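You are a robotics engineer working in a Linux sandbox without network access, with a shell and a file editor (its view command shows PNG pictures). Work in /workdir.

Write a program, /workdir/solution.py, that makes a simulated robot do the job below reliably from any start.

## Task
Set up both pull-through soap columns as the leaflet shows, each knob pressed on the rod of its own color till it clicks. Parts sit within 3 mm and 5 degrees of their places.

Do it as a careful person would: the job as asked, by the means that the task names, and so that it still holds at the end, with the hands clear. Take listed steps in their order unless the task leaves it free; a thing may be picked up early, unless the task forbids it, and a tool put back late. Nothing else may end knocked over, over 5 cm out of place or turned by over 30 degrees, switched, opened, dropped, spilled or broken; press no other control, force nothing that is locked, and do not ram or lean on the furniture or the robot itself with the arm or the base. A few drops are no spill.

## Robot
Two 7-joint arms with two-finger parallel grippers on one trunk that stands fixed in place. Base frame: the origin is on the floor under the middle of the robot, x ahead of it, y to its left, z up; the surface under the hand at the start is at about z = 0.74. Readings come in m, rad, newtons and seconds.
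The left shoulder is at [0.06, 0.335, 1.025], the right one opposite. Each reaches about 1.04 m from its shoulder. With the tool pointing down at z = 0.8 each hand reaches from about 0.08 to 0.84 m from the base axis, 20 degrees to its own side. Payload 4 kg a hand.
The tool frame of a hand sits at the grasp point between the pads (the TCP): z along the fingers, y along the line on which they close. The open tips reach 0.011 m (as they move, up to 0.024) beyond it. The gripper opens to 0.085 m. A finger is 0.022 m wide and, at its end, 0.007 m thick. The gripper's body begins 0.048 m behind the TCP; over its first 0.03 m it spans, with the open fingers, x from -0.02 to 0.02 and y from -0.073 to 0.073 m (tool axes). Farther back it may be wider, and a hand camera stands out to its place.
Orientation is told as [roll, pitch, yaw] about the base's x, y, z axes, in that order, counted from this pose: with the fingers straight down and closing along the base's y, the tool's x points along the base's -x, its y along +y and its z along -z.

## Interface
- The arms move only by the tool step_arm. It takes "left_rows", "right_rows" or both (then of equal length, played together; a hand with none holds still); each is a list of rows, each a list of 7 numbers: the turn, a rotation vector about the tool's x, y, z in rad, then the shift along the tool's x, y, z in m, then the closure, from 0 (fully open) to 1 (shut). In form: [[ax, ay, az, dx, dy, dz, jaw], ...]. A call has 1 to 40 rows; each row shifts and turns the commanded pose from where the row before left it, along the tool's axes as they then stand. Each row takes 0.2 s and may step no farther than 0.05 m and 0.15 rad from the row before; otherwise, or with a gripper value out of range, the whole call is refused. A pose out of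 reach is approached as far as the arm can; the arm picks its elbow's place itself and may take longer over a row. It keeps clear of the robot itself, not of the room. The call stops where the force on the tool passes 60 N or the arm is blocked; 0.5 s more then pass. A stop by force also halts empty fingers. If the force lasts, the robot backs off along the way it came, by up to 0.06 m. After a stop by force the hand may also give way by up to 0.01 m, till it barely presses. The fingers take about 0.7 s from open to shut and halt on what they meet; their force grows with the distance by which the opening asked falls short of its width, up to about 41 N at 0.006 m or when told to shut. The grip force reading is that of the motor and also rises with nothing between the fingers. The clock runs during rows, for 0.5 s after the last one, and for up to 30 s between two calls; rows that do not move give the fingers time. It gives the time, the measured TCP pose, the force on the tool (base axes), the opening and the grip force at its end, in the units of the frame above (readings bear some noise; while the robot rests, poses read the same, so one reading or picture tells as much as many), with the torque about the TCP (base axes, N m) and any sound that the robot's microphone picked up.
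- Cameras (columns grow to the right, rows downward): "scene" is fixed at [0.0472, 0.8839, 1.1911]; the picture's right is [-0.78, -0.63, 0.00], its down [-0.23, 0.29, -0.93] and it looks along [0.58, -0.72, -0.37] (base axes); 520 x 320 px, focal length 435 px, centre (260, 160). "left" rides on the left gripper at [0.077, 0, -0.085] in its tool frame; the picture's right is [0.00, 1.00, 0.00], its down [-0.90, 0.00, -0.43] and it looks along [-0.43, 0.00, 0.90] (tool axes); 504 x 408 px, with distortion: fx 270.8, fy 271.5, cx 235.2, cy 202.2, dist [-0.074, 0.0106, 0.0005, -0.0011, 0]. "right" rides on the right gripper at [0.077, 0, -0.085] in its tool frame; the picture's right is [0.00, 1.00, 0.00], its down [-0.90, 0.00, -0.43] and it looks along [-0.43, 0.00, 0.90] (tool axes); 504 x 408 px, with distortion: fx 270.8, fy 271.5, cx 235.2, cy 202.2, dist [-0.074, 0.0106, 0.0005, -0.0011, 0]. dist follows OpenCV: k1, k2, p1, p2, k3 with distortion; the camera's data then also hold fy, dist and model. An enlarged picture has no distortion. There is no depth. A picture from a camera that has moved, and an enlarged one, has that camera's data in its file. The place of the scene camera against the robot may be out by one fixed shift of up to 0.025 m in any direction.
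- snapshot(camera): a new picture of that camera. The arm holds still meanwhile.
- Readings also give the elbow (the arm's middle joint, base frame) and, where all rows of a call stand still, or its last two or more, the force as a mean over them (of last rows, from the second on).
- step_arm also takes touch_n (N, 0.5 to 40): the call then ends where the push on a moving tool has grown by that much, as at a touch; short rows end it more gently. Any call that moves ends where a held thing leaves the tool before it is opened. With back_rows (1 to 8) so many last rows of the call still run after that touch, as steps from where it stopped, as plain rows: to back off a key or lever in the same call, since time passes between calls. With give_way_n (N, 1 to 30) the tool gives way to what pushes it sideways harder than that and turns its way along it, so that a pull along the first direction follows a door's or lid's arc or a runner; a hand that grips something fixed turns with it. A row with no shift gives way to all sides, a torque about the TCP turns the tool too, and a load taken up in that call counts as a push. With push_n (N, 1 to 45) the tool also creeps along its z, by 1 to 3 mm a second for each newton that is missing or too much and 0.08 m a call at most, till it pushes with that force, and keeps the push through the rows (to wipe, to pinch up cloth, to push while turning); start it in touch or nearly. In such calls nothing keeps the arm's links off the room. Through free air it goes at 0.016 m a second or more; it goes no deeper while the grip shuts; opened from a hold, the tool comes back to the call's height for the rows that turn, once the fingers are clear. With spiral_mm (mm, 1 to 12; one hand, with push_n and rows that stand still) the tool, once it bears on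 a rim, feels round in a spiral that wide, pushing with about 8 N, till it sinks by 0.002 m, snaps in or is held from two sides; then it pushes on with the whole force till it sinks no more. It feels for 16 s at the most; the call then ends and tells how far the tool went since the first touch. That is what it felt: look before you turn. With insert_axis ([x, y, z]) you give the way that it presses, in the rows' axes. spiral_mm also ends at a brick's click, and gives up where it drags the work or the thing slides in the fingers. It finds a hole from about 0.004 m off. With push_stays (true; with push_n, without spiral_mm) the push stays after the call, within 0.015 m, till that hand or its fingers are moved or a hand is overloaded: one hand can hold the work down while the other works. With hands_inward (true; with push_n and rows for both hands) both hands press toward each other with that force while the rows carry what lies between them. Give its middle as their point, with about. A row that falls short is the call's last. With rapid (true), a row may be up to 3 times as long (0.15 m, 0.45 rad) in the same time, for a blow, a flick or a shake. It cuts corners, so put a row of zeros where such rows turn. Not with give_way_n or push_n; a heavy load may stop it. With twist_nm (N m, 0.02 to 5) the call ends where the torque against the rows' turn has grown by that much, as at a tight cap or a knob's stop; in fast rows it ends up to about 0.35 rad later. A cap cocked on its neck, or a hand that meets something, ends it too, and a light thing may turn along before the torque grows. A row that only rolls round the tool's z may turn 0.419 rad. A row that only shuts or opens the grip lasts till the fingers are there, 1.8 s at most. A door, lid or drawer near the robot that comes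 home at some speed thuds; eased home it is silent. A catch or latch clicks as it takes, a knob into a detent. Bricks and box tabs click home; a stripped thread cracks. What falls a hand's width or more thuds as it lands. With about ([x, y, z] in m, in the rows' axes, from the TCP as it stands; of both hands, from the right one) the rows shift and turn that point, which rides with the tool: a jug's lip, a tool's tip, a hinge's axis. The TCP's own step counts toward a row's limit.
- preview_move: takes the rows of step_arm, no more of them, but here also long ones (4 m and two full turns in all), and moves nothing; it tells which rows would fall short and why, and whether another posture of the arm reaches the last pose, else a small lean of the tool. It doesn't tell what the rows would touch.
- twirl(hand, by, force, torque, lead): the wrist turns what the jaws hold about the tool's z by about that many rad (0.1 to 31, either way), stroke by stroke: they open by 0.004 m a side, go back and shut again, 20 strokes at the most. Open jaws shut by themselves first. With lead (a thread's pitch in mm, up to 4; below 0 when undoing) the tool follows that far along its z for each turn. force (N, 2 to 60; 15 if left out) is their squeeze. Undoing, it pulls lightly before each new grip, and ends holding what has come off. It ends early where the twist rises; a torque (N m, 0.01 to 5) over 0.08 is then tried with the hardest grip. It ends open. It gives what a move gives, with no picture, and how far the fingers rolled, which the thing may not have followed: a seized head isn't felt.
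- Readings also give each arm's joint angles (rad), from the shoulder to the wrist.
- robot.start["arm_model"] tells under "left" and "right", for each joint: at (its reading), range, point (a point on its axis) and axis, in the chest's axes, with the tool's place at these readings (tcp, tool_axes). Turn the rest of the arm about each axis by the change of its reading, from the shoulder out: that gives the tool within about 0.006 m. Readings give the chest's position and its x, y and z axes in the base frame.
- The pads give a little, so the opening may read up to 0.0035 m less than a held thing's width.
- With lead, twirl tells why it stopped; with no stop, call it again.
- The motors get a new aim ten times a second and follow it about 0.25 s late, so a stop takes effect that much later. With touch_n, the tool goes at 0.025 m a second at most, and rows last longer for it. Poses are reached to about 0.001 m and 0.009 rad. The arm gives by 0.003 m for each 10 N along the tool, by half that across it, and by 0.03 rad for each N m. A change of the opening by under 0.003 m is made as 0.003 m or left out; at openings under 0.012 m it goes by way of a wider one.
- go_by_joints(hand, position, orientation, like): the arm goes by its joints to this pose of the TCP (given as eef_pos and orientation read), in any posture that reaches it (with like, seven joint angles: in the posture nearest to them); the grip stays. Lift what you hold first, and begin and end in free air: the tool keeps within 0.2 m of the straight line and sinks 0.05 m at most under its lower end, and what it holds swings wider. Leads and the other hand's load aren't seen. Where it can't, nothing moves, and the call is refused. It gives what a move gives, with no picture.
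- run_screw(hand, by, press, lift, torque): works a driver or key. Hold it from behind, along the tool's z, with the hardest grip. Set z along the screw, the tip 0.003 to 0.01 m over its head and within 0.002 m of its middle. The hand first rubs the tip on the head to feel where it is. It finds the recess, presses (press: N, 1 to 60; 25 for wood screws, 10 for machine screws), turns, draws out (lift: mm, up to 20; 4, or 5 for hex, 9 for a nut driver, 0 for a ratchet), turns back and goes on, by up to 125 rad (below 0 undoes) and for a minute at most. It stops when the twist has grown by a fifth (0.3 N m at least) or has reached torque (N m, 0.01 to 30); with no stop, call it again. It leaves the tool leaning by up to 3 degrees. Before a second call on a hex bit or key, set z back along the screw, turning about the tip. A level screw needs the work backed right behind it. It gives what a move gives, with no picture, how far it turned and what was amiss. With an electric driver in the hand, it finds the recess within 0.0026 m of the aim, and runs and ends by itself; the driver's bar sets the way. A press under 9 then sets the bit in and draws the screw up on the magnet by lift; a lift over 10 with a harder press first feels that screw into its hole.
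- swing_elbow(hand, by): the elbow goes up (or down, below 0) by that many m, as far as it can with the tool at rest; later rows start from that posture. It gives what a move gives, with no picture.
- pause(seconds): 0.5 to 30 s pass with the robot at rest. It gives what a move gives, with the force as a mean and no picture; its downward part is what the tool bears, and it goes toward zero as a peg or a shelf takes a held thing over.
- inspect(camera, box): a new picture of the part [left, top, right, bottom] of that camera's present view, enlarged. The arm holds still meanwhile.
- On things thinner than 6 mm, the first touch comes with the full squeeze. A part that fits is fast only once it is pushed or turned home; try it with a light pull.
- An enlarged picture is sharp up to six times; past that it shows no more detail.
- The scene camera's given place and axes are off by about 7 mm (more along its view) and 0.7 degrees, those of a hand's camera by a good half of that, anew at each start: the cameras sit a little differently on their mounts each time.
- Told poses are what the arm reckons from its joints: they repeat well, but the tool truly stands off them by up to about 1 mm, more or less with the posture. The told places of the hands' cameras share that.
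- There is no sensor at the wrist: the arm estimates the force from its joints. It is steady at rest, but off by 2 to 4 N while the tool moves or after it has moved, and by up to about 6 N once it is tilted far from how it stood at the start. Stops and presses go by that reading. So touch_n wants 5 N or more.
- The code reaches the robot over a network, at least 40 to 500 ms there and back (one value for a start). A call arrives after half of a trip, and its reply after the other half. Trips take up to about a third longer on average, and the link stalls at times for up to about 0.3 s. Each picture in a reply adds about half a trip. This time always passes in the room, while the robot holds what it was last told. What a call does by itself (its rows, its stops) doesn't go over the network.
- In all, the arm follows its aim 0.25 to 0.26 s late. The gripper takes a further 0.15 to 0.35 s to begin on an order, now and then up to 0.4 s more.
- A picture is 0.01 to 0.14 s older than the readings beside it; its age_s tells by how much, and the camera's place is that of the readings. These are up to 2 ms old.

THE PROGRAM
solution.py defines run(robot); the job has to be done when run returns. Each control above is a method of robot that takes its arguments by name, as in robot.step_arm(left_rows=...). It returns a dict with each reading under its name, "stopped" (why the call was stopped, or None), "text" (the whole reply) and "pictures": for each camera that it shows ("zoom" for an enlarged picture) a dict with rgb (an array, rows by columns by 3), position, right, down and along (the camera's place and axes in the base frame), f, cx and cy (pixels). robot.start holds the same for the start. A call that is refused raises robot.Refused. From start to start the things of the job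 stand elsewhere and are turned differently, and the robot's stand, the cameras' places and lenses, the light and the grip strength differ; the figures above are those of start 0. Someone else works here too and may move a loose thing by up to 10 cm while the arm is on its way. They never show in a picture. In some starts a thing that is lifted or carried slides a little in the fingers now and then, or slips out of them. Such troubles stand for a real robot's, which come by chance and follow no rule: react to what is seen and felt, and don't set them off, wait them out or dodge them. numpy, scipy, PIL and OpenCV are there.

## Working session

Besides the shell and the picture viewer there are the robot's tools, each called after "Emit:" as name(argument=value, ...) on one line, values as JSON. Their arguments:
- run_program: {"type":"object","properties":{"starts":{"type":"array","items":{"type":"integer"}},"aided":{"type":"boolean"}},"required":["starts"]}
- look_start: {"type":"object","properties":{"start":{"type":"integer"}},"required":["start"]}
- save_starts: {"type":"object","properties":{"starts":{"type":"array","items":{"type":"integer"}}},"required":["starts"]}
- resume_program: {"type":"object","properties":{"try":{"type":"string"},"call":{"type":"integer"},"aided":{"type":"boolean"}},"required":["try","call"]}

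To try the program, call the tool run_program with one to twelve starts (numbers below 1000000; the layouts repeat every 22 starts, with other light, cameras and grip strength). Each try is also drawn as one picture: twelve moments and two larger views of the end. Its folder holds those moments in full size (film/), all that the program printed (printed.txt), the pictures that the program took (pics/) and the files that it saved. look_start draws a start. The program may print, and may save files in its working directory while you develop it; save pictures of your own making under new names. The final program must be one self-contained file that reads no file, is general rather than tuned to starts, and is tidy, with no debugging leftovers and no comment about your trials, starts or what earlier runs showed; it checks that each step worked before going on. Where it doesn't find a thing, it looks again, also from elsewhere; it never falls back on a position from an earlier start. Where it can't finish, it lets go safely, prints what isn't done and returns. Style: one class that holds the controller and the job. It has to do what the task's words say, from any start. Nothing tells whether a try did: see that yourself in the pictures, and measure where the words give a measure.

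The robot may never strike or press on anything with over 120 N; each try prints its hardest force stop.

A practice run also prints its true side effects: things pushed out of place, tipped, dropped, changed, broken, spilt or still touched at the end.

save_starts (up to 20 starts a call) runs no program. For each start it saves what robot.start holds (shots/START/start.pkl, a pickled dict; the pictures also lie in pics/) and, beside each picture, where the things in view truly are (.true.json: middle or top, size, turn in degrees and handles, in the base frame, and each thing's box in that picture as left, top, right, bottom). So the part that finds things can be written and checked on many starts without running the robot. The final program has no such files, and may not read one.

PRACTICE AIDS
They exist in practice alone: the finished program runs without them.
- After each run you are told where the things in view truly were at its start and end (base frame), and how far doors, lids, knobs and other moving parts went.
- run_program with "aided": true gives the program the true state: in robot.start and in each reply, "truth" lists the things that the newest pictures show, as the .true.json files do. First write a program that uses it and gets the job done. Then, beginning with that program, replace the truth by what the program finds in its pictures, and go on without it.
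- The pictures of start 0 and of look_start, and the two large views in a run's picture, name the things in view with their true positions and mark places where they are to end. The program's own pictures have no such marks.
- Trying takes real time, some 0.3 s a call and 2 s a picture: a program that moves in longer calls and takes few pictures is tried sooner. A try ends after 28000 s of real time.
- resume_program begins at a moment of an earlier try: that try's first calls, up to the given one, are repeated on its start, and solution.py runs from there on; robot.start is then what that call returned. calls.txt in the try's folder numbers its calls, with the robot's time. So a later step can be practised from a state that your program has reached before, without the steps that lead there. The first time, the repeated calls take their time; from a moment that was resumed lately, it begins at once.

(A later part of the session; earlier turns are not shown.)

```bash
cd /workdir && mkdir -p dev/src_v5 && cp src/a_vision.py src/b_job.py dev/src_v5/ && python dev/build.py final && python -m pyflakes solution.py; wc -l solution.py; tail -5 solution.py; sed -n 326,480p src/a_vision.py
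```

```text
1798 solution.py
        print(f'Not done: {", ".join(left)}.' if left else 'Both columns are set up.')


def run(robot):
    ColumnSetup(robot).run()

def new_view(picture, hand, blockers):
    """A picture, with the things in it that ride on the hand."""
    axes = Rotation.from_matrix(np.transpose([picture['right'], picture['down'], picture['along']])).as_matrix()
    told = frame(axes, picture['position'])
    rgb = np.asarray(picture['rgb'], np.uint8)
    return Record(hand=hand, told=told, camera=told, f=picture['f'], middle=np.array([picture['cx'], picture['cy']]) - 0.5,
                  rgb=rgb, size=np.array(rgb.shape[1::-1]), edges=edge_field(smoothed(rgb)), novel=True,
                  blockers=blockers, gray=None, cache={})


def smoothed(rgb):
    return cv2.GaussianBlur(rgb.astype(np.float32), (0, 0), 0.7)


def project(view, points):
    local = apply(inverse(view.camera), points)
    return view.middle + view.f * local[..., :2] / np.maximum(local[..., 2:], 1e-3)


def sample(image, pixels):
    pixels = pixels.astype(np.float32)
    return cv2.remap(image, pixels[..., 0], pixels[..., 1], cv2.INTER_LINEAR, borderMode=cv2.BORDER_REPLICATE)


def in_sight(view, points, others):
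    """Which points lie in the picture with none of the other things before them."""
    pixels, eye = project(view, points), view.camera[:3, 3]
    seen = ((pixels > 4) & (pixels < view.size - 5)).all(1)
    for other in [*view.blockers, *others]:
        if not seen.any():
            break
        offset = centre_of(other) - eye
        if np.linalg.norm(np.cross(unit(points[seen] - eye), offset), axis=1).min() < other.shape.size + 2 * MM:
            back = inverse(other.pose)
            margin = {'hand': 1.0, 'table': -3.0, 'board': -1.0, 'ring': -0.5}.get(other.kind, 0.5) * MM
            seen[seen] = ~hides(other.shape, apply(back, points[seen]), apply(back, eye), margin)
    return seen


def tint(image, gray, colour):
    """How much each pixel has the colour, from 0 to 1, judged against the gray of the table."""
    red, green, blue = np.log((image + 4) / (gray.astype(np.float32) + 4)).transpose(2, 0, 1)
    warm, yellow, light = red - green, green - blue, np.maximum(red, green)
    if colour == 'orange':
        return ramp(warm, 0.34, 0.48) * ramp(yellow, 0.1, 0.25)
    if colour == 'brown':
        return ramp(warm, 0.17, 0.24) * ramp(warm, 0.55, 0.42) * ramp(yellow, 0.15, 0.25) * ramp(light, -0.9, -0.5)
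    if colour == 'tan':
        return ramp(warm, 0.04, 0.09) * ramp(warm, 0.24, 0.18) * ramp(yellow, 0.1, 0.18) * ramp(light, -0.4, -0.1)
    if colour == 'pink':
        return ramp(warm, 0.15, 0.3) * ramp(yellow, 0.12, 0.0)
    if colour == 'teal':
        return ramp(warm, -0.12, -0.25)
    if colour == 'gray':
        return ramp(np.hypot(warm, yellow), 0.12, 0.07) * ramp(abs(light), 0.7, 0.5)
    if colour == 'white':
        return ramp(np.hypot(warm, yellow), 0.2, 0.1) * ramp(light, -0.05, min(0.3, np.log(255 / gray.max())))
    return ramp(np.hypot(warm, yellow), 0.25, 0.12) * ramp(light, -0.3, -0.6)


def edge_field(image):
    """The directions of sharp edges as doubled angles: about 1 long on an edge, near 0 in grain and soft shade."""
    detail = image - cv2.GaussianBlur(image, (0, 0), 3)
    gx, gy = cv2.Sobel(detail, -1, 1, 0), cv2.Sobel(detail, -1, 0, 1)
    xx, yy, xy = (cv2.GaussianBlur(cv2.transform(a * b, np.ones((1, 3))), (0, 0), 0.7)
                  for a, b in ((gx, gx), (gy, gy), (gx, gy)))
    energy = xx + yy
    grain = float(np.percentile(energy[::3, ::3], 40))
    scale = np.maximum(energy, 0.15 * cv2.dilate(energy, np.ones((7, 7)))) + 3 * grain + 4
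    return np.dstack([xx - yy, 2 * xy]) / scale[..., None]


def layer(view, name, blur):
    """The view's image, its edge field or one of its tints, blurred by about that many pixels."""
    key = name, 0 if blur < 1.2 else min(16, 2 ** round(np.log2(blur)))
    if key not in view.cache:
        if key[1]:
            view.cache[key] = cv2.GaussianBlur(layer(view, name, 0), (0, 0), key[1])
        elif name == 'image':
            view.cache[key] = smoothed(view.rgb)
        elif name == 'edges':
            view.cache[key] = view.edges * view.novel
        else:
            view.cache[key] = tint(layer(view, 'image', 0), view.gray, name)
    return view.cache[key]


# ---------------------------------------------------------------- fitting a model to pictures

def trace(thing, view, others):
    """Where the thing's edges and marks lie in the view, and how they move with its pose."""
    eye, axes, pivot = view.camera[:3, 3], view.camera[:3, :3], pivot_of(thing)
    points, tangents = outline(thing.shape, apply(inverse(thing.pose), eye))
    count = len(points)
    points = apply(thing.pose, np.vstack([points, thing.shape.marks]))
    seen = in_sight(view, points, others)
    tangents, points = tangents[seen[:count]] @ thing.pose[:3, :3].T, points[seen]
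    if len(tangents) < 8:
        return None
    local = (points - eye) @ axes
    by_shift = (axes.T[:2] - (local[:, :2] / local[:, 2:])[..., None] * axes[:, 2]) * (view.f / local[:, 2, None, None])
    along = unit((by_shift[:len(tangents)] @ tangents[..., None])[..., 0])
    normals = along[:, ::-1] * [-1, 1]
    return Record(view=view, points=points, pixels=project(view, points), count=len(normals), normals=normals,
                  doubled=np.stack([normals[:, 0] ** 2 - normals[:, 1] ** 2, 2 * normals.prod(1)], 1),
                  motion=np.concatenate([by_shift, np.cross((points - pivot)[:, None], by_shift)], 2),
                  scale=view.f / np.median(local[:, 2]), share=seen[:count].mean())


def traces(thing, views, others):
    return [found for found in (trace(thing, view, others) for view in views) if found]


def agreement(thing, found, steps, blur):
    """For each small change of the pose: how well the edges agree, and how well the colour does."""
    edges, colours = [], [np.zeros((len(steps), 0))]
    for part in found:
        pixels = part.pixels + (steps @ part.motion.reshape(-1, 6).T).reshape(len(steps), -1, 2)
        field = sample(layer(part.view, 'edges', blur * part.scale), pixels[:, :part.count])
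        edges.append(field[..., 0] * part.doubled[:, 0] + field[..., 1] * part.doubled[:, 1])
        if thing.colour and len(part.pixels) > part.count:
            colours.append(sample(layer(part.view, thing.colour, blur * part.scale), pixels[:, part.count:]))
    colours = np.hstack(colours)
    return np.hstack(edges).mean(1), colours.mean(1) if colours.size else np.ones(len(steps))


def freedom(thing, doubt):
    """The pose's doubts (sideways, height, tilt, heading) as columns of steps; a round thing has no spin."""
    sideways, height, tilt, heading = doubt
    turns = thing.pose[:3, :3] * [tilt, tilt, 1e-6 if thing.shape.is_round else heading]
    return np.block([[np.diag([sideways, sideways, height]), np.zeros((3, 3))], [np.zeros((3, 3)), turns]])


def search(thing, views, others, doubt):
    """The pose near the thing's that agrees best with the pictures, by random steps that grow shorter."""
    random, drift = np.random.default_rng(0), np.zeros(6)
    lever = 0.6 * np.linalg.norm(thing.shape.hull - UP * thing.shape.level * MM, axis=1).max()
    limits = np.array(doubt)[[0, 0, 1, 2, 2, 3]] * [1, 1, 1, lever, lever, 0 if thing.shape.is_round else lever]
    stride = max(limits[0], min(limits.max(), 2 * limits[0]))
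    while stride > 0.5 * MM:
        found, basis = traces(thing, views, others), freedom(thing, doubt)
        if not found:
            break
        best = np.zeros(6)
        for share in (1, 0.6):
            trials = random.normal(size=(300, 6)) * np.minimum(1, stride * share / (limits + 1e-9))
            trials = best + np.vstack([np.zeros(6), trials])
            edges, colours = agreement(thing, found, trials @ basis.T, 0.45 * stride)
            best = trials[np.argmax(edges + 0.3 * colours - 0.004 * ((drift + trials) ** 2).sum(1))]
        thing, drift, stride = moved(thing, nudged(thing.pose, basis @ best, pivot_of(thing))), drift + best, stride * 0.62
    return thing


def edge_offsets(part, reach):
python3.13: No module named pyflakes
```

Emit:
run_program(starts=[42,43,44,45,46,47], aided=false)

```text
start 42: the program ran to its end; ended at 486 s after 361 calls; force stops 0; side effects: none; picture: runs/021_start42/film.png
truly, at the start (base frame, m): column stand middle [0.48, 0.054, 0.777], turned -135.0 degrees; double ring yoke middle [0.601, 0.422, 0.75], turned 130.0 degrees; end cup middle [0.378, 0.362, 0.756], turned -105.0 degrees; column tube middle [0.376, 0.468, 0.791], turned 85.0 degrees; pink disc rod middle [0.466, 0.293, 0.809], turned -71.0 degrees; spoked rod guide middle [0.293, 0.478, 0.752], turned 154.0 degrees; end cup middle [0.324, -0.21, 0.756], turned -115.0 degrees; column tube middle [0.595, -0.284, 0.791], turned 76.0 degrees; teal disc rod middle [0.48, -0.121, 0.809], turned -43.0 degrees; spoked rod guide middle [0.326, -0.317, 0.753], turned 160.0 degrees; pink knob middle [0.484, -0.34, 0.755], turned -108.0 degrees; teal knob middle [0.285, -0.111, 0.754], turned -111.0 degrees; right column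 parts board middle [0.448, -0.22, 0.746], turned -92.0 degrees; left column parts board middle [0.45, 0.39, 0.746], turned -92.0 degrees; column mould leaflet middle [0.831, 0.067, 0.873], turned -92.0 degrees
truly, at the end (base frame, m): column stand middle [0.48, 0.054, 0.777], turned -135.0 degrees; double ring yoke middle [0.479, 0.054, 0.81], turned 45.0 degrees; end cup middle [0.525, 0.099, 0.767], turned -105.0 degrees; column tube middle [0.525, 0.099, 0.806], turned 85.0 degrees; pink disc rod middle [0.524, 0.099, 0.824], turned -72.0 degrees; spoked rod guide middle [0.525, 0.099, 0.852], turned 154.0 degrees; end cup middle [0.434, 0.009, 0.767], turned -100.0 degrees; column tube middle [0.433, 0.008, 0.806], turned 75.0 degrees; teal disc rod middle [0.433, 0.008, 0.824], turned -43.0 degrees; spoked rod guide middle [0.433, 0.008, 0.852], turned 160.0 degrees; pink knob middle [0.524, 0.099, 0.888], turned -110.0 degrees; teal knob middle [0.433, 0.008, 0.888], turned -112.0 degrees; left column parts board middle [0.45, 0.39, 0.746], turned -92.0 degrees; thumb nut middle [0.518, -0.768, 0.746], turned -90.0 degrees; thumb nut middle [0.592, -0.768, 0.746], turned -90.0 degrees
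Both columns are set up.

start 43: the program ran to its end; ended at 545 s after 352 calls; force stops 0; side effects: none; picture: runs/021_start43/film.png
truly, at the start (base frame, m): column stand middle [0.483, -0.004, 0.777], turned 148.0 degrees; double ring yoke middle [0.584, 0.232, 0.75], turned -98.0 degrees; end cup middle [0.32, 0.219, 0.756], turned -33.0 degrees; column tube middle [0.489, 0.348, 0.791], turned -52.0 degrees; pink disc rod middle [0.405, 0.276, 0.809], turned -178.0 degrees; spoked rod guide middle [0.32, 0.339, 0.753], turned 41.0 degrees; end cup middle [0.553, -0.433, 0.756], turned 160.0 degrees; column tube middle [0.282, -0.274, 0.79], turned -44.0 degrees; teal disc rod middle [0.592, -0.266, 0.809], turned 111.0 degrees; spoked rod guide middle [0.326, -0.396, 0.753], turned 0.0 degrees; pink knob middle [0.504, -0.314, 0.757], turned -40.0 degrees; teal knob middle [0.53, -0.363, 0.757], turned 77.0 degrees; right column parts board middle [0.455, -0.337, 0.746], turned -83.0 degrees; left column parts board middle [0.463, 0.314, 0.746], turned -95.0 degrees; column mould leaflet middle [0.798, -0.047, 0.873], turned -82.0 degrees
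truly, at the end (base frame, m): column stand middle [0.483, -0.004, 0.777], turned 148.0 degrees; double ring yoke middle [0.482, -0.004, 0.81], turned -32.0 degrees; end cup middle [0.428, 0.029, 0.767], turned -33.0 degrees; column tube middle [0.428, 0.028, 0.806], turned -53.0 degrees; pink disc rod middle [0.427, 0.028, 0.824], turned -178.0 degrees; spoked rod guide middle [0.428, 0.028, 0.852], turned 40.0 degrees; end cup middle [0.537, -0.038, 0.767], turned 175.0 degrees; column tube middle [0.536, -0.038, 0.806], turned -42.0 degrees; teal disc rod middle [0.535, -0.038, 0.824], turned 111.0 degrees; spoked rod guide middle [0.536, -0.038, 0.852], turned 1.0 degrees; pink knob middle [0.427, 0.028, 0.888], turned -39.0 degrees; teal knob middle [0.535, -0.038, 0.888], turned 77.0 degrees; right column parts board middle [0.455, -0.337, 0.746], turned -83.0 degrees; left column parts board middle [0.463, 0.314, 0.746], turned -95.0 degrees
Both columns are set up.

start 44: the program ran to its end; ended at 778 s after 568 calls; force stops 0; side effects: none; picture: runs/021_start44/film.png
truly, at the start (base frame, m): column stand middle [0.602, 0.073, 0.777], turned -87.0 degrees; double ring yoke middle [0.665, 0.437, 0.75], turned -120.0 degrees; end cup middle [0.519, 0.394, 0.756], turned 133.0 degrees; column tube middle [0.627, 0.264, 0.791], turned -70.0 degrees; pink disc rod middle [0.545, 0.315, 0.809], turned -87.0 degrees; spoked rod guide middle [0.404, 0.427, 0.753], turned -21.0 degrees; end cup middle [0.389, -0.132, 0.755], turned -19.0 degrees; column tube middle [0.662, -0.129, 0.791], turned -130.0 degrees; teal disc rod middle [0.588, -0.339, 0.809], turned -19.0 degrees; spoked rod guide middle [0.697, -0.324, 0.753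], turned 127.0 degrees; pink knob middle [0.572, -0.118, 0.755], turned 159.0 degrees; teal knob middle [0.477, -0.171, 0.757], turned -129.0 degrees; right column parts board middle [0.552, -0.237, 0.746], turned -89.0 degrees; left column parts board middle [0.543, 0.365, 0.746], turned -87.0 degrees
truly, at the end (base frame, m): column stand middle [0.602, 0.073, 0.777], turned -87.0 degrees; double ring yoke middle [0.602, 0.073, 0.81], turned -86.0 degrees; end cup middle [0.597, 0.137, 0.767], turned 163.0 degrees; column tube middle [0.597, 0.137, 0.806], turned -70.0 degrees; pink disc rod middle [0.596, 0.138, 0.824], turned -87.0 degrees; spoked rod guide middle [0.597, 0.137, 0.852], turned -20.0 degrees; end cup middle [0.606, 0.01, 0.767], turned -34.0 degrees; column tube middle [0.606, 0.01, 0.806], turned -130.0 degrees; teal disc rod middle [0.606, 0.01, 0.824], turned -19.0 degrees; spoked rod guide middle [0.606, 0.01, 0.852], turned 127.0 degrees; pink knob middle [0.596, 0.138, 0.888], turned 171.0 degrees; teal knob middle [0.606, 0.01, 0.888], turned -129.0 degrees; left column parts board middle [0.543, 0.365, 0.746], turned -87.0 degrees
Mishap: no hand can take the guide from where it is.
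Mishap: the guide slipped out of the right hand.
Both columns are set up.

start 45: the program ran to its end; ended at 595 s after 406 calls; force stops 0; side effects: none; picture: runs/021_start45/film.png
truly, at the start (base frame, m): column stand middle [0.562, -0.046, 0.777], turned 152.0 degrees; double ring yoke middle [0.603, 0.255, 0.75], turned -92.0 degrees; end cup middle [0.421, 0.227, 0.756], turned 1.0 degrees; column tube middle [0.452, 0.36, 0.791], turned -179.0 degrees; pink disc rod middle [0.342, 0.196, 0.809], turned -43.0 degrees; spoked rod guide middle [0.365, 0.308, 0.753], turned 168.0 degrees; end cup middle [0.408, -0.214, 0.756], turned 116.0 degrees; column tube middle [0.579, -0.2, 0.79], turned -175.0 degrees; teal disc rod middle [0.455, -0.312, 0.809], turned 173.0 degrees; spoked rod guide middle [0.365, -0.439, 0.752], turned 49.0 degrees; pink knob middle [0.629, -0.318, 0.757], turned 77.0 degrees; teal knob middle [0.643, -0.232, 0.757], turned 178.0 degrees; right column parts board middle [0.49, -0.32, 0.746], turned -90.0 degrees; left column parts board middle [0.491, 0.258, 0.746], turned -92.0 degrees
truly, at the end (base frame, m): column stand middle [0.562, -0.046, 0.777], turned 152.0 degrees; double ring yoke middle [0.562, -0.047, 0.81], turned -27.0 degrees; end cup middle [0.505, -0.017, 0.767], turned 2.0 degrees; column tube middle [0.505, -0.017, 0.806], turned -174.0 degrees; pink disc rod middle [0.504, -0.018, 0.824], turned -42.0 degrees; spoked rod guide middle [0.504, -0.017, 0.852], turned 169.0 degrees; end cup middle [0.619, -0.075, 0.767], turned 116.0 degrees; column tube middle [0.619, -0.076, 0.806], turned -175.0 degrees; teal disc rod middle [0.619, -0.076, 0.824], turned 173.0 degrees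; spoked rod guide middle [0.619, -0.075, 0.852], turned 50.0 degrees; pink knob middle [0.504, -0.018, 0.888], turned 78.0 degrees; teal knob middle [0.619, -0.076, 0.888], turned 177.0 degrees; right column parts board middle [0.49, -0.32, 0.746], turned -90.0 degrees; left column parts board middle [0.491, 0.258, 0.746], turned -92.0 degrees
Mishap: the cup slipped out of the left hand.
Both columns are set up.

start 46: the program ran to its end; ended at 505 s after 405 calls; force stops 0; side effects: none; picture: runs/021_start46/film.png
truly, at the start (base frame, m): column stand middle [0.489, 0.049, 0.777], turned 68.0 degrees; double ring yoke middle [0.551, 0.41, 0.75], turned -97.0 degrees; end cup middle [0.334, 0.282, 0.756], turned 80.0 degrees; column tube middle [0.428, 0.417, 0.791], turned 30.0 degrees; pink disc rod middle [0.404, 0.238, 0.809], turned 147.0 degrees; spoked rod guide middle [0.345, 0.417, 0.753], turned -86.0 degrees; end cup middle [0.292, -0.15, 0.755], turned 103.0 degrees; column tube middle [0.522, -0.158, 0.788], turned 69.0 degrees; teal disc rod middle [0.353, -0.271, 0.809], turned -51.0 degrees; spoked rod guide middle [0.454, -0.274, 0.753], turned -93.0 degrees; pink knob middle [0.376, -0.375, 0.757], turned 57.0 degrees; teal knob middle [0.305, -0.391, 0.755], turned -118.0 degrees; right column parts board middle [0.376, -0.273, 0.746], turned -93.0 degrees; left column parts board middle [0.409, 0.347, 0.746], turned -97.0 degrees; column mould leaflet middle [0.727, -0.063, 0.873], turned -93.0 degrees
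truly, at the end (base frame, m): column stand middle [0.489, 0.049, 0.777], turned 68.0 degrees; double ring yoke middle [0.489, 0.049, 0.81], turned -112.0 degrees; end cup middle [0.513, 0.109, 0.767], turned 125.0 degrees; column tube middle [0.513, 0.109, 0.806], turned 31.0 degrees; pink disc rod middle [0.513, 0.109, 0.824], turned 147.0 degrees; spoked rod guide middle [0.512, 0.109, 0.852], turned -86.0 degrees; end cup middle [0.465, -0.01, 0.767], turned 103.0 degrees; column tube middle [0.465, -0.01, 0.806], turned 68.0 degrees; teal disc rod middle [0.465, -0.011, 0.824], turned -50.0 degrees; spoked rod guide middle [0.465, -0.01, 0.852], turned -93.0 degrees; pink knob middle [0.513, 0.109, 0.888], turned 56.0 degrees; teal knob middle [0.465, -0.011, 0.888], turned -117.0 degrees; left column parts board middle [0.409, 0.347, 0.746], turned -97.0 degrees; right column parts board middle [0.376, -0.273, 0.746], turned -93.0 degrees; thumb nut middle [0.468, -0.818, 0.746], turned -90.0 degrees
Mishap: the rod slipped out of the right hand.
Both columns are set up.

start 47: the program ran to its end; ended at 629 s after 356 calls; force stops 0; side effects: none; picture: runs/021_start47/film.png
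truly, at the start (base frame, m): column stand middle [0.593, -0.04, 0.777], turned -2.0 degrees; double ring yoke middle [0.688, 0.313, 0.75], turned 96.0 degrees; end cup middle [0.418, 0.141, 0.755], turned 67.0 degrees; column tube middle [0.482, 0.371, 0.791], turned -101.0 degrees; pink disc rod middle [0.515, 0.18, 0.809], turned 103.0 degrees; spoked rod guide middle [0.394, 0.355, 0.753], turned 37.0 degrees; end cup middle [0.39, -0.268, 0.755], turned 151.0 degrees; column tube middle [0.697, -0.275, 0.791], turned 155.0 degrees; teal disc rod middle [0.454, -0.387, 0.809], turned 46.0 degrees; spoked rod guide middle [0.645, -0.369, 0.753], turned -86.0 degrees; pink knob middle [0.518, -0.413, 0.757], turned -59.0 degrees; teal knob middle [0.622, -0.215, 0.757], turned -46.0 degrees; right column parts board middle [0.554, -0.304, 0.746], turned -86.0 degrees; left column parts board middle [0.534, 0.293, 0.746], turned -74.0 degrees
truly, at the end (base frame, m): column stand middle [0.593, -0.04, 0.777], turned -2.0 degrees; double ring yoke middle [0.594, -0.04, 0.81], turned 178.0 degrees; end cup middle [0.53, -0.036, 0.767], turned 68.0 degrees; column tube middle [0.529, -0.037, 0.806], turned -101.0 degrees; pink disc rod middle [0.53, -0.037, 0.824], turned 103.0 degrees; spoked rod guide middle [0.53, -0.037, 0.852], turned 38.0 degrees; end cup middle [0.657, -0.042, 0.767], turned 165.0 degrees; column tube middle [0.657, -0.042, 0.806], turned 155.0 degrees; teal disc rod middle [0.657, -0.041, 0.824], turned 61.0 degrees; spoked rod guide middle [0.657, -0.042, 0.852], turned -86.0 degrees; pink knob middle [0.53, -0.037, 0.888], turned -59.0 degrees; teal knob middle [0.657, -0.041, 0.888], turned -46.0 degrees; left column parts board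 middle [0.534, 0.293, 0.746], turned -74.0 degrees; right column parts board middle [0.554, -0.304, 0.746], turned -86.0 degrees
Both columns are set up.
```

View /workdir/runs/021_start47/film.png

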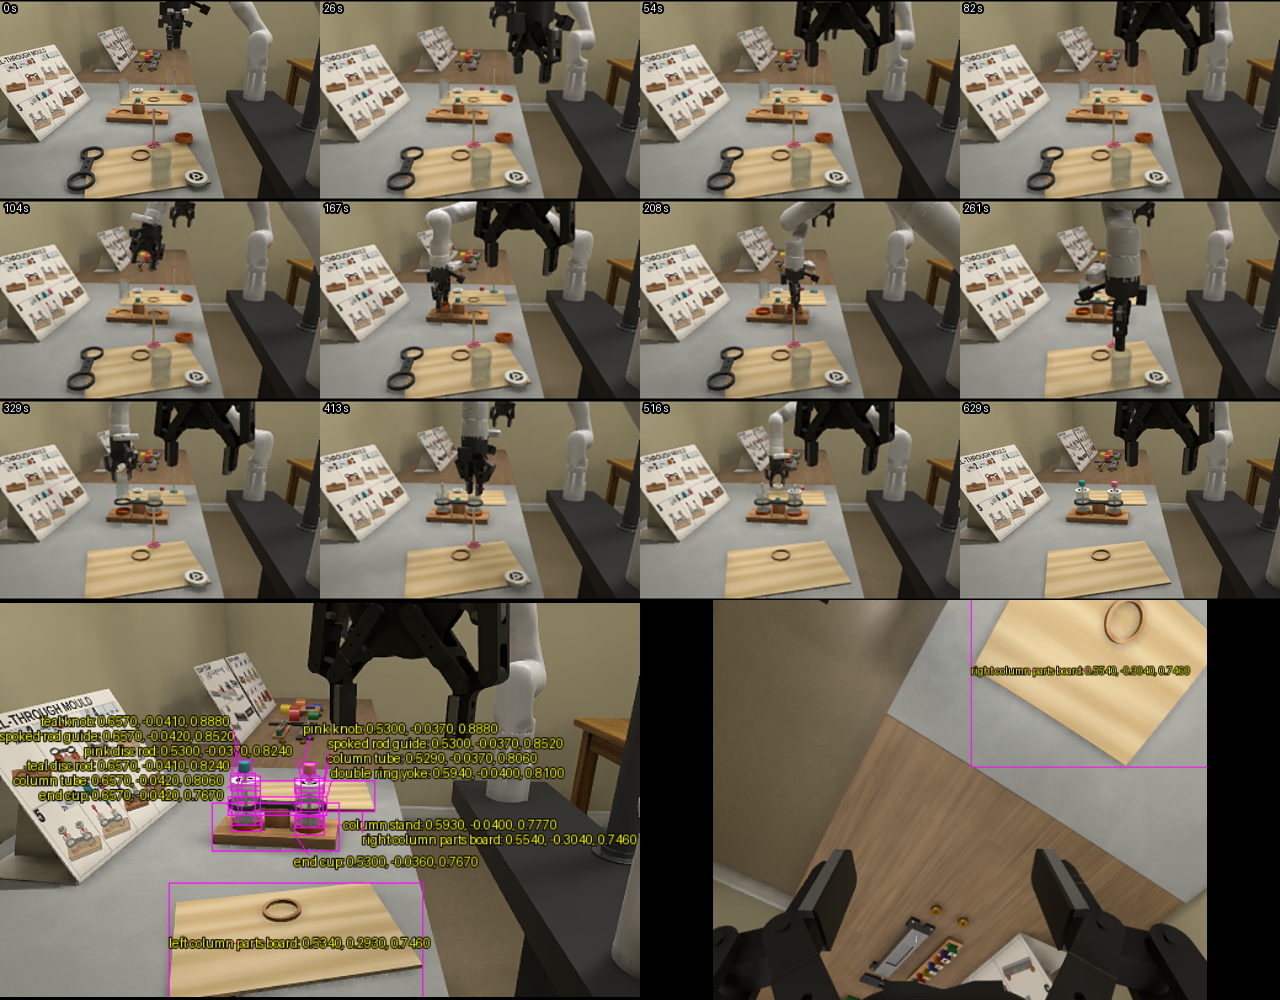

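```bash
cd /workdir && ls runs/021_start44 && ls runs/021_start44/film && ls pics | head -50 && tail -c 600 runs/021_start44/calls.txt; ls dev
```

```text
calls.txt
film
film.png
pics
printed.txt
solution.py
00_0s.png
01_26s.png
02_54s.png
03_124s.png
04_154s.png
05_198s.png
06_247s.png
07_306s.png
08_385s.png
09_508s.png
10_635s.png
11_778s.png
 step_arm
541 743.2 s preview_move
542 747.2 s step_arm
543 747.3 s inspect
544 747.4 s inspect
545 748.8 s preview_move
546 750.4 s step_arm
547 750.4 s inspect
548 750.5 s inspect
549 752.2 s preview_move
550 753.2 s step_arm
551 754.9 s step_arm
552 756.8 s step_arm
553 757.9 s step_arm
554 761.5 s step_arm
555 761.6 s inspect
556 761.7 s inspect
557 761.9 s inspect
558 763.1 s step_arm
559 764.2 s step_arm
560 766.8 s step_arm
561 770.6 s step_arm
562 771.4 s step_arm
563 771.4 s inspect
564 772.7 s step_arm
565 774.0 s step_arm
566 774.0 s inspect
567 774.2 s inspect
568 777.7 s step_arm
base.py
build.py
collect.py
data.py
drops.py
ed.py
evv.py
g1.py
geo.py
k1.py
k2.py
k3.py
k4.py
k5.py
lg.sh
m.png
m1.png
m2.png
mkw.py
mock.py
mont.py
off.py
off2.py
off3.py
off4.py
show.py
src_v1
src_v2
src_v3
src_v4
src_v5
stats.py
sv.py
t1.py
t10.py
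t11.py
t12.py
t2.py
t3.py
t4.py
t5.py
t6.py
t7.py
t8.py
t9.py
u1.py
u2.py
u3.py
u4.py
u5.py
viz.py
worlds.pkl
wrap.py
```

Emit:
run_program(starts=[48,49,50,51,52,53,54,55], aided=false)

```text
start 48: the program ran to its end; ended at 559 s after 357 calls; force stops 0; side effects: none; picture: runs/022_start48/film.png
truly, at the start (base frame, m): column stand middle [0.546, -0.089, 0.777], turned -78.0 degrees; double ring yoke middle [0.582, 0.155, 0.75], turned 89.0 degrees; end cup middle [0.482, 0.209, 0.756], turned 65.0 degrees; column tube middle [0.437, 0.319, 0.789], turned 162.0 degrees; pink disc rod middle [0.453, 0.092, 0.809], turned -16.0 degrees; spoked rod guide middle [0.286, 0.266, 0.753], turned 85.0 degrees; end cup middle [0.393, -0.299, 0.756], turned -2.0 degrees; column tube middle [0.467, -0.384, 0.791], turned 147.0 degrees; teal disc rod middle [0.505, -0.271, 0.809], turned -128.0 degrees; spoked rod guide middle [0.32, -0.468, 0.753], turned 58.0 degrees; pink knob middle [0.493, -0.455, 0.757], turned -74.0 degrees; teal knob middle [0.419, -0.492, 0.754], turned -157.0 degrees; right column parts board middle [0.463, -0.375, 0.746], turned -93.0 degrees; column mould leaflet middle [0.788, -0.18, 0.873], turned -95.0 degrees; left column parts board middle [0.425, 0.195, 0.746], turned -96.0 degrees
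truly, at the end (base frame, m): column stand middle [0.546, -0.089, 0.777], turned -78.0 degrees; double ring yoke middle [0.546, -0.089, 0.81], turned 102.0 degrees; end cup middle [0.533, -0.027, 0.767], turned 65.0 degrees; column tube middle [0.533, -0.026, 0.806], turned 160.0 degrees; pink disc rod middle [0.534, -0.026, 0.824], turned -16.0 degrees; spoked rod guide middle [0.533, -0.026, 0.852], turned 85.0 degrees; end cup middle [0.56, -0.151, 0.767], turned -1.0 degrees; column tube middle [0.559, -0.151, 0.806], turned 147.0 degrees; teal disc rod middle [0.558, -0.152, 0.824], turned -127.0 degrees; spoked rod guide middle [0.559, -0.152, 0.852], turned 58.0 degrees; pink knob middle [0.534, -0.026, 0.888], turned -73.0 degrees; teal knob middle [0.558, -0.152, 0.888], turned -154.0 degrees; right column parts board middle [0.463, -0.375, 0.746], turned -93.0 degrees
Both columns are set up.

start 49: the program ran to its end; ended at 643 s after 364 calls; force stops 0; side effects: none; picture: runs/022_start49/film.png
truly, at the start (base frame, m): column stand middle [0.571, -0.023, 0.777], turned 87.0 degrees; double ring yoke middle [0.65, 0.276, 0.75], turned 179.0 degrees; end cup middle [0.37, 0.255, 0.756], turned -180.0 degrees; column tube middle [0.337, 0.149, 0.789], turned 122.0 degrees; pink disc rod middle [0.496, 0.206, 0.809], turned -85.0 degrees; spoked rod guide middle [0.358, 0.35, 0.753], turned -58.0 degrees; end cup middle [0.638, -0.406, 0.756], turned -162.0 degrees; column tube middle [0.477, -0.416, 0.791], turned -81.0 degrees; teal disc rod middle [0.585, -0.225, 0.809], turned -110.0 degrees; spoked rod guide middle [0.379, -0.439, 0.752], turned -144.0 degrees; pink knob middle [0.507, -0.202, 0.755], turned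 -90.0 degrees; teal knob middle [0.548, -0.308, 0.757], turned -144.0 degrees; right column parts board middle [0.49, -0.32, 0.746], turned -90.0 degrees; left column parts board middle [0.492, 0.256, 0.746], turned -85.0 degrees
truly, at the end (base frame, m): column stand middle [0.572, -0.023, 0.777], turned 87.0 degrees; double ring yoke middle [0.572, -0.022, 0.81], turned 87.0 degrees; end cup middle [0.576, 0.041, 0.767], turned -179.0 degrees; column tube middle [0.576, 0.041, 0.806], turned 122.0 degrees; pink disc rod middle [0.575, 0.04, 0.824], turned -86.0 degrees; spoked rod guide middle [0.575, 0.04, 0.852], turned -58.0 degrees; end cup middle [0.568, -0.087, 0.767], turned -163.0 degrees; column tube middle [0.568, -0.087, 0.806], turned -81.0 degrees; teal disc rod middle [0.568, -0.087, 0.824], turned -110.0 degrees; spoked rod guide middle [0.568, -0.087, 0.852], turned -146.0 degrees; pink knob middle [0.575, 0.04, 0.888], turned -90.0 degrees; teal knob middle [0.568, -0.087, 0.888], turned -144.0 degrees; right column parts board middle [0.49, -0.32, 0.746], turned -90.0 degrees; left column parts board middle [0.492, 0.256, 0.746], turned -85.0 degrees
Both columns are set up.

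start 50: the program ran to its end; ended at 800 s after 702 calls; force stops 0; side effects: none; picture: runs/022_start50/film.png
truly, at the start (base frame, m): column stand middle [0.573, 0.121, 0.777], turned 108.0 degrees; double ring yoke middle [0.632, 0.478, 0.75], turned -122.0 degrees; end cup middle [0.388, 0.301, 0.756], turned 105.0 degrees; column tube middle [0.487, 0.505, 0.791], turned 56.0 degrees; pink disc rod middle [0.506, 0.352, 0.809], turned -88.0 degrees; spoked rod guide middle [0.593, 0.324, 0.753], turned -157.0 degrees; end cup middle [0.395, -0.082, 0.756], turned -178.0 degrees; column tube middle [0.577, -0.188, 0.791], turned -32.0 degrees; teal disc rod middle [0.563, -0.075, 0.809], turned -4.0 degrees; spoked rod guide middle [0.369, -0.256, 0.752], turned 170.0 degrees; pink knob middle [0.641, -0.069, 0.757], turned -152.0 degrees; teal knob middle [0.462, -0.229, 0.757], turned 7.0 degrees; right column parts board middle [0.527, -0.16, 0.746], turned -89.0 degrees; left column parts board middle [0.504, 0.402, 0.746], turned -88.0 degrees; column mould leaflet middle [0.918, 0.01, 0.873], turned -80.0 degrees
truly, at the end (base frame, m): column stand middle [0.573, 0.121, 0.777], turned 108.0 degrees; double ring yoke middle [0.573, 0.121, 0.81], turned -73.0 degrees; end cup middle [0.555, 0.182, 0.767], turned 104.0 degrees; column tube middle [0.556, 0.182, 0.806], turned 56.0 degrees; pink disc rod middle [0.557, 0.182, 0.824], turned -88.0 degrees; spoked rod guide middle [0.556, 0.182, 0.852], turned -156.0 degrees; end cup middle [0.592, 0.06, 0.767], turned -178.0 degrees; column tube middle [0.592, 0.059, 0.806], turned -32.0 degrees; teal disc rod middle [0.592, 0.059, 0.824], turned -6.0 degrees; spoked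 rod guide middle [0.592, 0.06, 0.852], turned 170.0 degrees; pink knob middle [0.557, 0.182, 0.888], turned 166.0 degrees; teal knob middle [0.592, 0.059, 0.888], turned 7.0 degrees; left column parts board middle [0.504, 0.402, 0.746], turned -88.0 degrees; thumb nut middle [0.568, -0.718, 0.746], turned -90.0 degrees; thumb nut middle [0.642, -0.718, 0.746], turned -90.0 degrees
Mishap: the knob is no longer where it was.
Mishap: the knob does not sit in its place.
Mishap: the knob does not sit in its place.
Mishap: the knob does not sit in its place.
Mishap: the knob does not sit in its place.
Mishap: the knob does not sit in its place.
Mishap: the knob does not sit in its place.
Mishap: the knob does not sit in its place.
Mishap: the knob does not sit in its place.
Both columns are set up.

start 51: the program ran to its end; ended at 475 s after 356 calls; force stops 0; side effects: none; picture: runs/022_start51/film.png
truly, at the start (base frame, m): column stand middle [0.539, 0.01, 0.777], turned 152.0 degrees; double ring yoke middle [0.598, 0.233, 0.75], turned -115.0 degrees; end cup middle [0.336, 0.339, 0.755], turned -38.0 degrees; column tube middle [0.524, 0.386, 0.791], turned -64.0 degrees; pink disc rod middle [0.487, 0.276, 0.809], turned -113.0 degrees; spoked rod guide middle [0.643, 0.394, 0.752], turned -113.0 degrees; end cup middle [0.574, -0.249, 0.756], turned -101.0 degrees; column tube middle [0.561, -0.326, 0.791], turned 85.0 degrees; teal disc rod middle [0.431, -0.353, 0.809], turned 55.0 degrees; spoked rod guide middle [0.348, -0.357, 0.752], turned -22.0 degrees; pink knob middle [0.682, -0.315, 0.751], turned -112.0 degrees; teal knob middle [0.502, -0.163, 0.757], turned -108.0 degrees; right column parts board middle [0.514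, -0.267, 0.746], turned -90.0 degrees; left column parts board middle [0.507, 0.322, 0.746], turned -113.0 degrees
truly, at the end (base frame, m): column stand middle [0.539, 0.01, 0.777], turned 152.0 degrees; double ring yoke middle [0.539, 0.01, 0.81], turned -28.0 degrees; end cup middle [0.484, 0.04, 0.767], turned 157.0 degrees; column tube middle [0.483, 0.04, 0.806], turned -64.0 degrees; pink disc rod middle [0.483, 0.041, 0.824], turned -115.0 degrees; spoked rod guide middle [0.484, 0.041, 0.852], turned -114.0 degrees; end cup middle [0.596, -0.019, 0.767], turned -56.0 degrees; column tube middle [0.596, -0.019, 0.806], turned 85.0 degrees; teal disc rod middle [0.597, -0.019, 0.824], turned 55.0 degrees; pink knob middle [0.483, 0.041, 0.888], turned -116.0 degrees; teal knob middle [0.597, -0.019, 0.888], turned -108.0 degrees; left column parts board middle [0.507, 0.322, 0.746], turned -113.0 degrees; right column parts board middle [0.514, -0.267, 0.746], turned -90.0 degrees
Both columns are set up.

start 52: the program ran to its end; ended at 554 s after 417 calls; force stops 0; side effects: none; picture: runs/022_start52/film.png
truly, at the start (base frame, m): column stand middle [0.469, 0.08, 0.777], turned 56.0 degrees; double ring yoke middle [0.587, 0.354, 0.75], turned 2.0 degrees; end cup middle [0.372, 0.327, 0.756], turned 121.0 degrees; column tube middle [0.45, 0.443, 0.791], turned -20.0 degrees; pink disc rod middle [0.293, 0.396, 0.809], turned -99.0 degrees; spoked rod guide middle [0.323, 0.476, 0.752], turned 131.0 degrees; end cup middle [0.302, -0.232, 0.756], turned 18.0 degrees; column tube middle [0.511, -0.334, 0.791], turned -93.0 degrees; teal disc rod middle [0.461, -0.259, 0.809], turned -29.0 degrees; spoked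 rod guide middle [0.543, -0.127, 0.752], turned -90.0 degrees; pink knob middle [0.303, -0.329, 0.757], turned 175.0 degrees; teal knob middle [0.492, -0.193, 0.757], turned -178.0 degrees; left column parts board middle [0.44, 0.36, 0.746], turned -90.0 degrees; right column parts board middle [0.436, -0.259, 0.746], turned -84.0 degrees; column mould leaflet middle [0.807, -0.037, 0.873], turned -92.0 degrees
truly, at the end (base frame, m): column stand middle [0.469, 0.08, 0.777], turned 56.0 degrees; double ring yoke middle [0.469, 0.08, 0.81], turned 56.0 degrees; end cup middle [0.505, 0.133, 0.767], turned 120.0 degrees; column tube middle [0.505, 0.133, 0.806], turned -19.0 degrees; pink disc rod middle [0.505, 0.134, 0.824], turned -99.0 degrees; spoked rod guide middle [0.505, 0.133, 0.852], turned 124.0 degrees; end cup middle [0.433, 0.027, 0.767], turned 33.0 degrees; column tube middle [0.434, 0.028, 0.806], turned -93.0 degrees; teal disc rod middle [0.434, 0.028, 0.824], turned -29.0 degrees; spoked rod guide middle [0.433, 0.027, 0.852], turned -90.0 degrees; pink knob middle [0.505, 0.134, 0.888], turned 175.0 degrees; teal knob middle [0.434, 0.028, 0.888], turned 178.0 degrees; left column parts board middle [0.44, 0.36, 0.746], turned -90.0 degrees; right column parts board middle [0.436, -0.259, 0.746], turned -84.0 degrees; thumb nut middle [0.518, -0.768, 0.746], turned -90.0 degrees
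Mishap: the yoke slipped out of the left hand.
Both columns are set up.

start 53: the program ran to its end; ended at 518 s after 366 calls; force stops 0; side effects: none; picture: runs/022_start53/film.png
truly, at the start (base frame, m): column stand middle [0.542, -0.052, 0.777], turned 11.0 degrees; double ring yoke middle [0.611, 0.363, 0.75], turned 38.0 degrees; end cup middle [0.384, 0.219, 0.756], turned 69.0 degrees; column tube middle [0.437, 0.413, 0.791], turned -26.0 degrees; pink disc rod middle [0.589, 0.242, 0.809], turned -3.0 degrees; spoked rod guide middle [0.339, 0.314, 0.753], turned 97.0 degrees; end cup middle [0.411, -0.309, 0.756], turned -167.0 degrees; column tube middle [0.631, -0.361, 0.791], turned -21.0 degrees; teal disc rod middle [0.606, -0.269, 0.809], turned 9.0 degrees; spoked rod guide middle [0.508, -0.382, 0.753], turned 41.0 degrees; pink knob middle [0.524, -0.301, 0.757], turned 20.0 degrees; teal knob middle [0.606, -0.177, 0.757], turned -97.0 degrees; right column parts board middle [0.507, -0.289, 0.746], turned -77.0 degrees; left column parts board middle [0.464, 0.312, 0.746], turned -84.0 degrees
truly, at the end (base frame, m): column stand middle [0.542, -0.052, 0.777], turned 11.0 degrees; double ring yoke middle [0.541, -0.053, 0.81], turned 10.0 degrees; end cup middle [0.604, -0.041, 0.767], turned 53.0 degrees; column tube middle [0.603, -0.041, 0.806], turned -27.0 degrees; pink disc rod middle [0.603, -0.042, 0.824], turned -2.0 degrees; spoked rod guide middle [0.604, -0.041, 0.852], turned 96.0 degrees; end cup middle [0.479, -0.064, 0.767], turned -167.0 degrees; column tube middle [0.479, -0.064, 0.806], turned -22.0 degrees; teal disc rod middle [0.478, -0.065, 0.824], turned 9.0 degrees; spoked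 rod guide middle [0.479, -0.064, 0.852], turned 47.0 degrees; pink knob middle [0.603, -0.042, 0.888], turned 20.0 degrees; teal knob middle [0.478, -0.065, 0.888], turned -96.0 degrees; left column parts board middle [0.464, 0.312, 0.746], turned -84.0 degrees; right column parts board middle [0.508, -0.289, 0.746], turned -77.0 degrees
Both columns are set up.

start 54: the program ran to its end; ended at 499 s after 364 calls; force stops 0; side effects: none; picture: runs/022_start54/film.png
truly, at the start (base frame, m): column stand middle [0.548, -0.082, 0.777], turned -145.0 degrees; double ring yoke middle [0.624, 0.272, 0.75], turned 93.0 degrees; end cup middle [0.394, 0.205, 0.756], turned -135.0 degrees; column tube middle [0.488, 0.245, 0.791], turned 172.0 degrees; pink disc rod middle [0.488, 0.327, 0.809], turned -145.0 degrees; spoked rod guide middle [0.374, 0.287, 0.753], turned 106.0 degrees; end cup middle [0.638, -0.295, 0.756], turned -28.0 degrees; column tube middle [0.474, -0.392, 0.791], turned -102.0 degrees; teal disc rod middle [0.533, -0.284, 0.809], turned 168.0 degrees; spoked rod guide middle [0.369, -0.461, 0.753], turned 93.0 degrees; pink knob middle [0.349, -0.336, 0.757], turned -52.0 degrees; teal knob middle [0.586, -0.468, 0.757], turned 9.0 degrees; left column parts board middle [0.507, 0.224, 0.746], turned -73.0 degrees; right column parts board middle [0.502, -0.384, 0.746], turned -88.0 degrees
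truly, at the end (base frame, m): column stand middle [0.548, -0.082, 0.777], turned -145.0 degrees; double ring yoke middle [0.549, -0.082, 0.81], turned 35.0 degrees; end cup middle [0.601, -0.044, 0.767], turned -136.0 degrees; column tube middle [0.601, -0.045, 0.806], turned 172.0 degrees; pink disc rod middle [0.601, -0.045, 0.824], turned -145.0 degrees; spoked rod guide middle [0.602, -0.045, 0.852], turned 106.0 degrees; end cup middle [0.496, -0.118, 0.767], turned -28.0 degrees; column tube middle [0.496, -0.118, 0.806], turned -102.0 degrees; teal disc rod middle [0.496, -0.118, 0.824], turned 168.0 degrees; spoked rod guide middle [0.497, -0.118, 0.852], turned 93.0 degrees; pink knob middle [0.601, -0.045, 0.888], turned -51.0 degrees; teal knob middle [0.496, -0.118, 0.888], turned 9.0 degrees; right column parts board middle [0.502, -0.384, 0.746], turned -88.0 degrees
Both columns are set up.

start 55: the program ran to its end; ended at 565 s after 430 calls; force stops 0; side effects: none; picture: runs/022_start55/film.png
truly, at the start (base frame, m): column stand middle [0.578, -0.062, 0.777], turned -27.0 degrees; double ring yoke middle [0.692, 0.21, 0.75], turned -100.0 degrees; end cup middle [0.388, 0.273, 0.755], turned -177.0 degrees; column tube middle [0.596, 0.365, 0.791], turned 15.0 degrees; pink disc rod middle [0.593, 0.208, 0.809], turned -65.0 degrees; spoked rod guide middle [0.473, 0.293, 0.753], turned 167.0 degrees; end cup middle [0.697, -0.341, 0.756], turned 123.0 degrees; column tube middle [0.575, -0.44, 0.789], turned -123.0 degrees; teal disc rod middle [0.432, -0.293, 0.809], turned 123.0 degrees; spoked rod guide middle [0.407, -0.375, 0.753], turned -114.0 degrees; pink knob middle [0.615, -0.265, 0.757], turned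 66.0 degrees; teal knob middle [0.621, -0.34, 0.757], turned 76.0 degrees; left column parts board middle [0.557, 0.301, 0.746], turned -100.0 degrees; right column parts board middle [0.556, -0.316, 0.746], turned -92.0 degrees
truly, at the end (base frame, m): column stand middle [0.578, -0.062, 0.777], turned -27.0 degrees; double ring yoke middle [0.578, -0.062, 0.81], turned -26.0 degrees; end cup middle [0.52, -0.034, 0.767], turned -177.0 degrees; column tube middle [0.52, -0.035, 0.806], turned 16.0 degrees; pink disc rod middle [0.519, -0.035, 0.824], turned -63.0 degrees; spoked rod guide middle [0.519, -0.034, 0.852], turned 167.0 degrees; end cup middle [0.636, -0.09, 0.767], turned 123.0 degrees; column tube middle [0.636, -0.09, 0.806], turned -123.0 degrees; teal disc rod middle [0.637, -0.09, 0.824], turned -18.0 degrees; spoked rod guide middle [0.636, -0.09, 0.852], turned -114.0 degrees; pink knob middle [0.519, -0.035, 0.888], turned 66.0 degrees; teal knob middle [0.637, -0.09, 0.888], turned 75.0 degrees; right column parts board middle [0.556, -0.316, 0.746], turned -92.0 degrees; left column parts board middle [0.557, 0.301, 0.746], turned -100.0 degrees
Mishap: the rod slipped out of the right hand.
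Both columns are set up.
```

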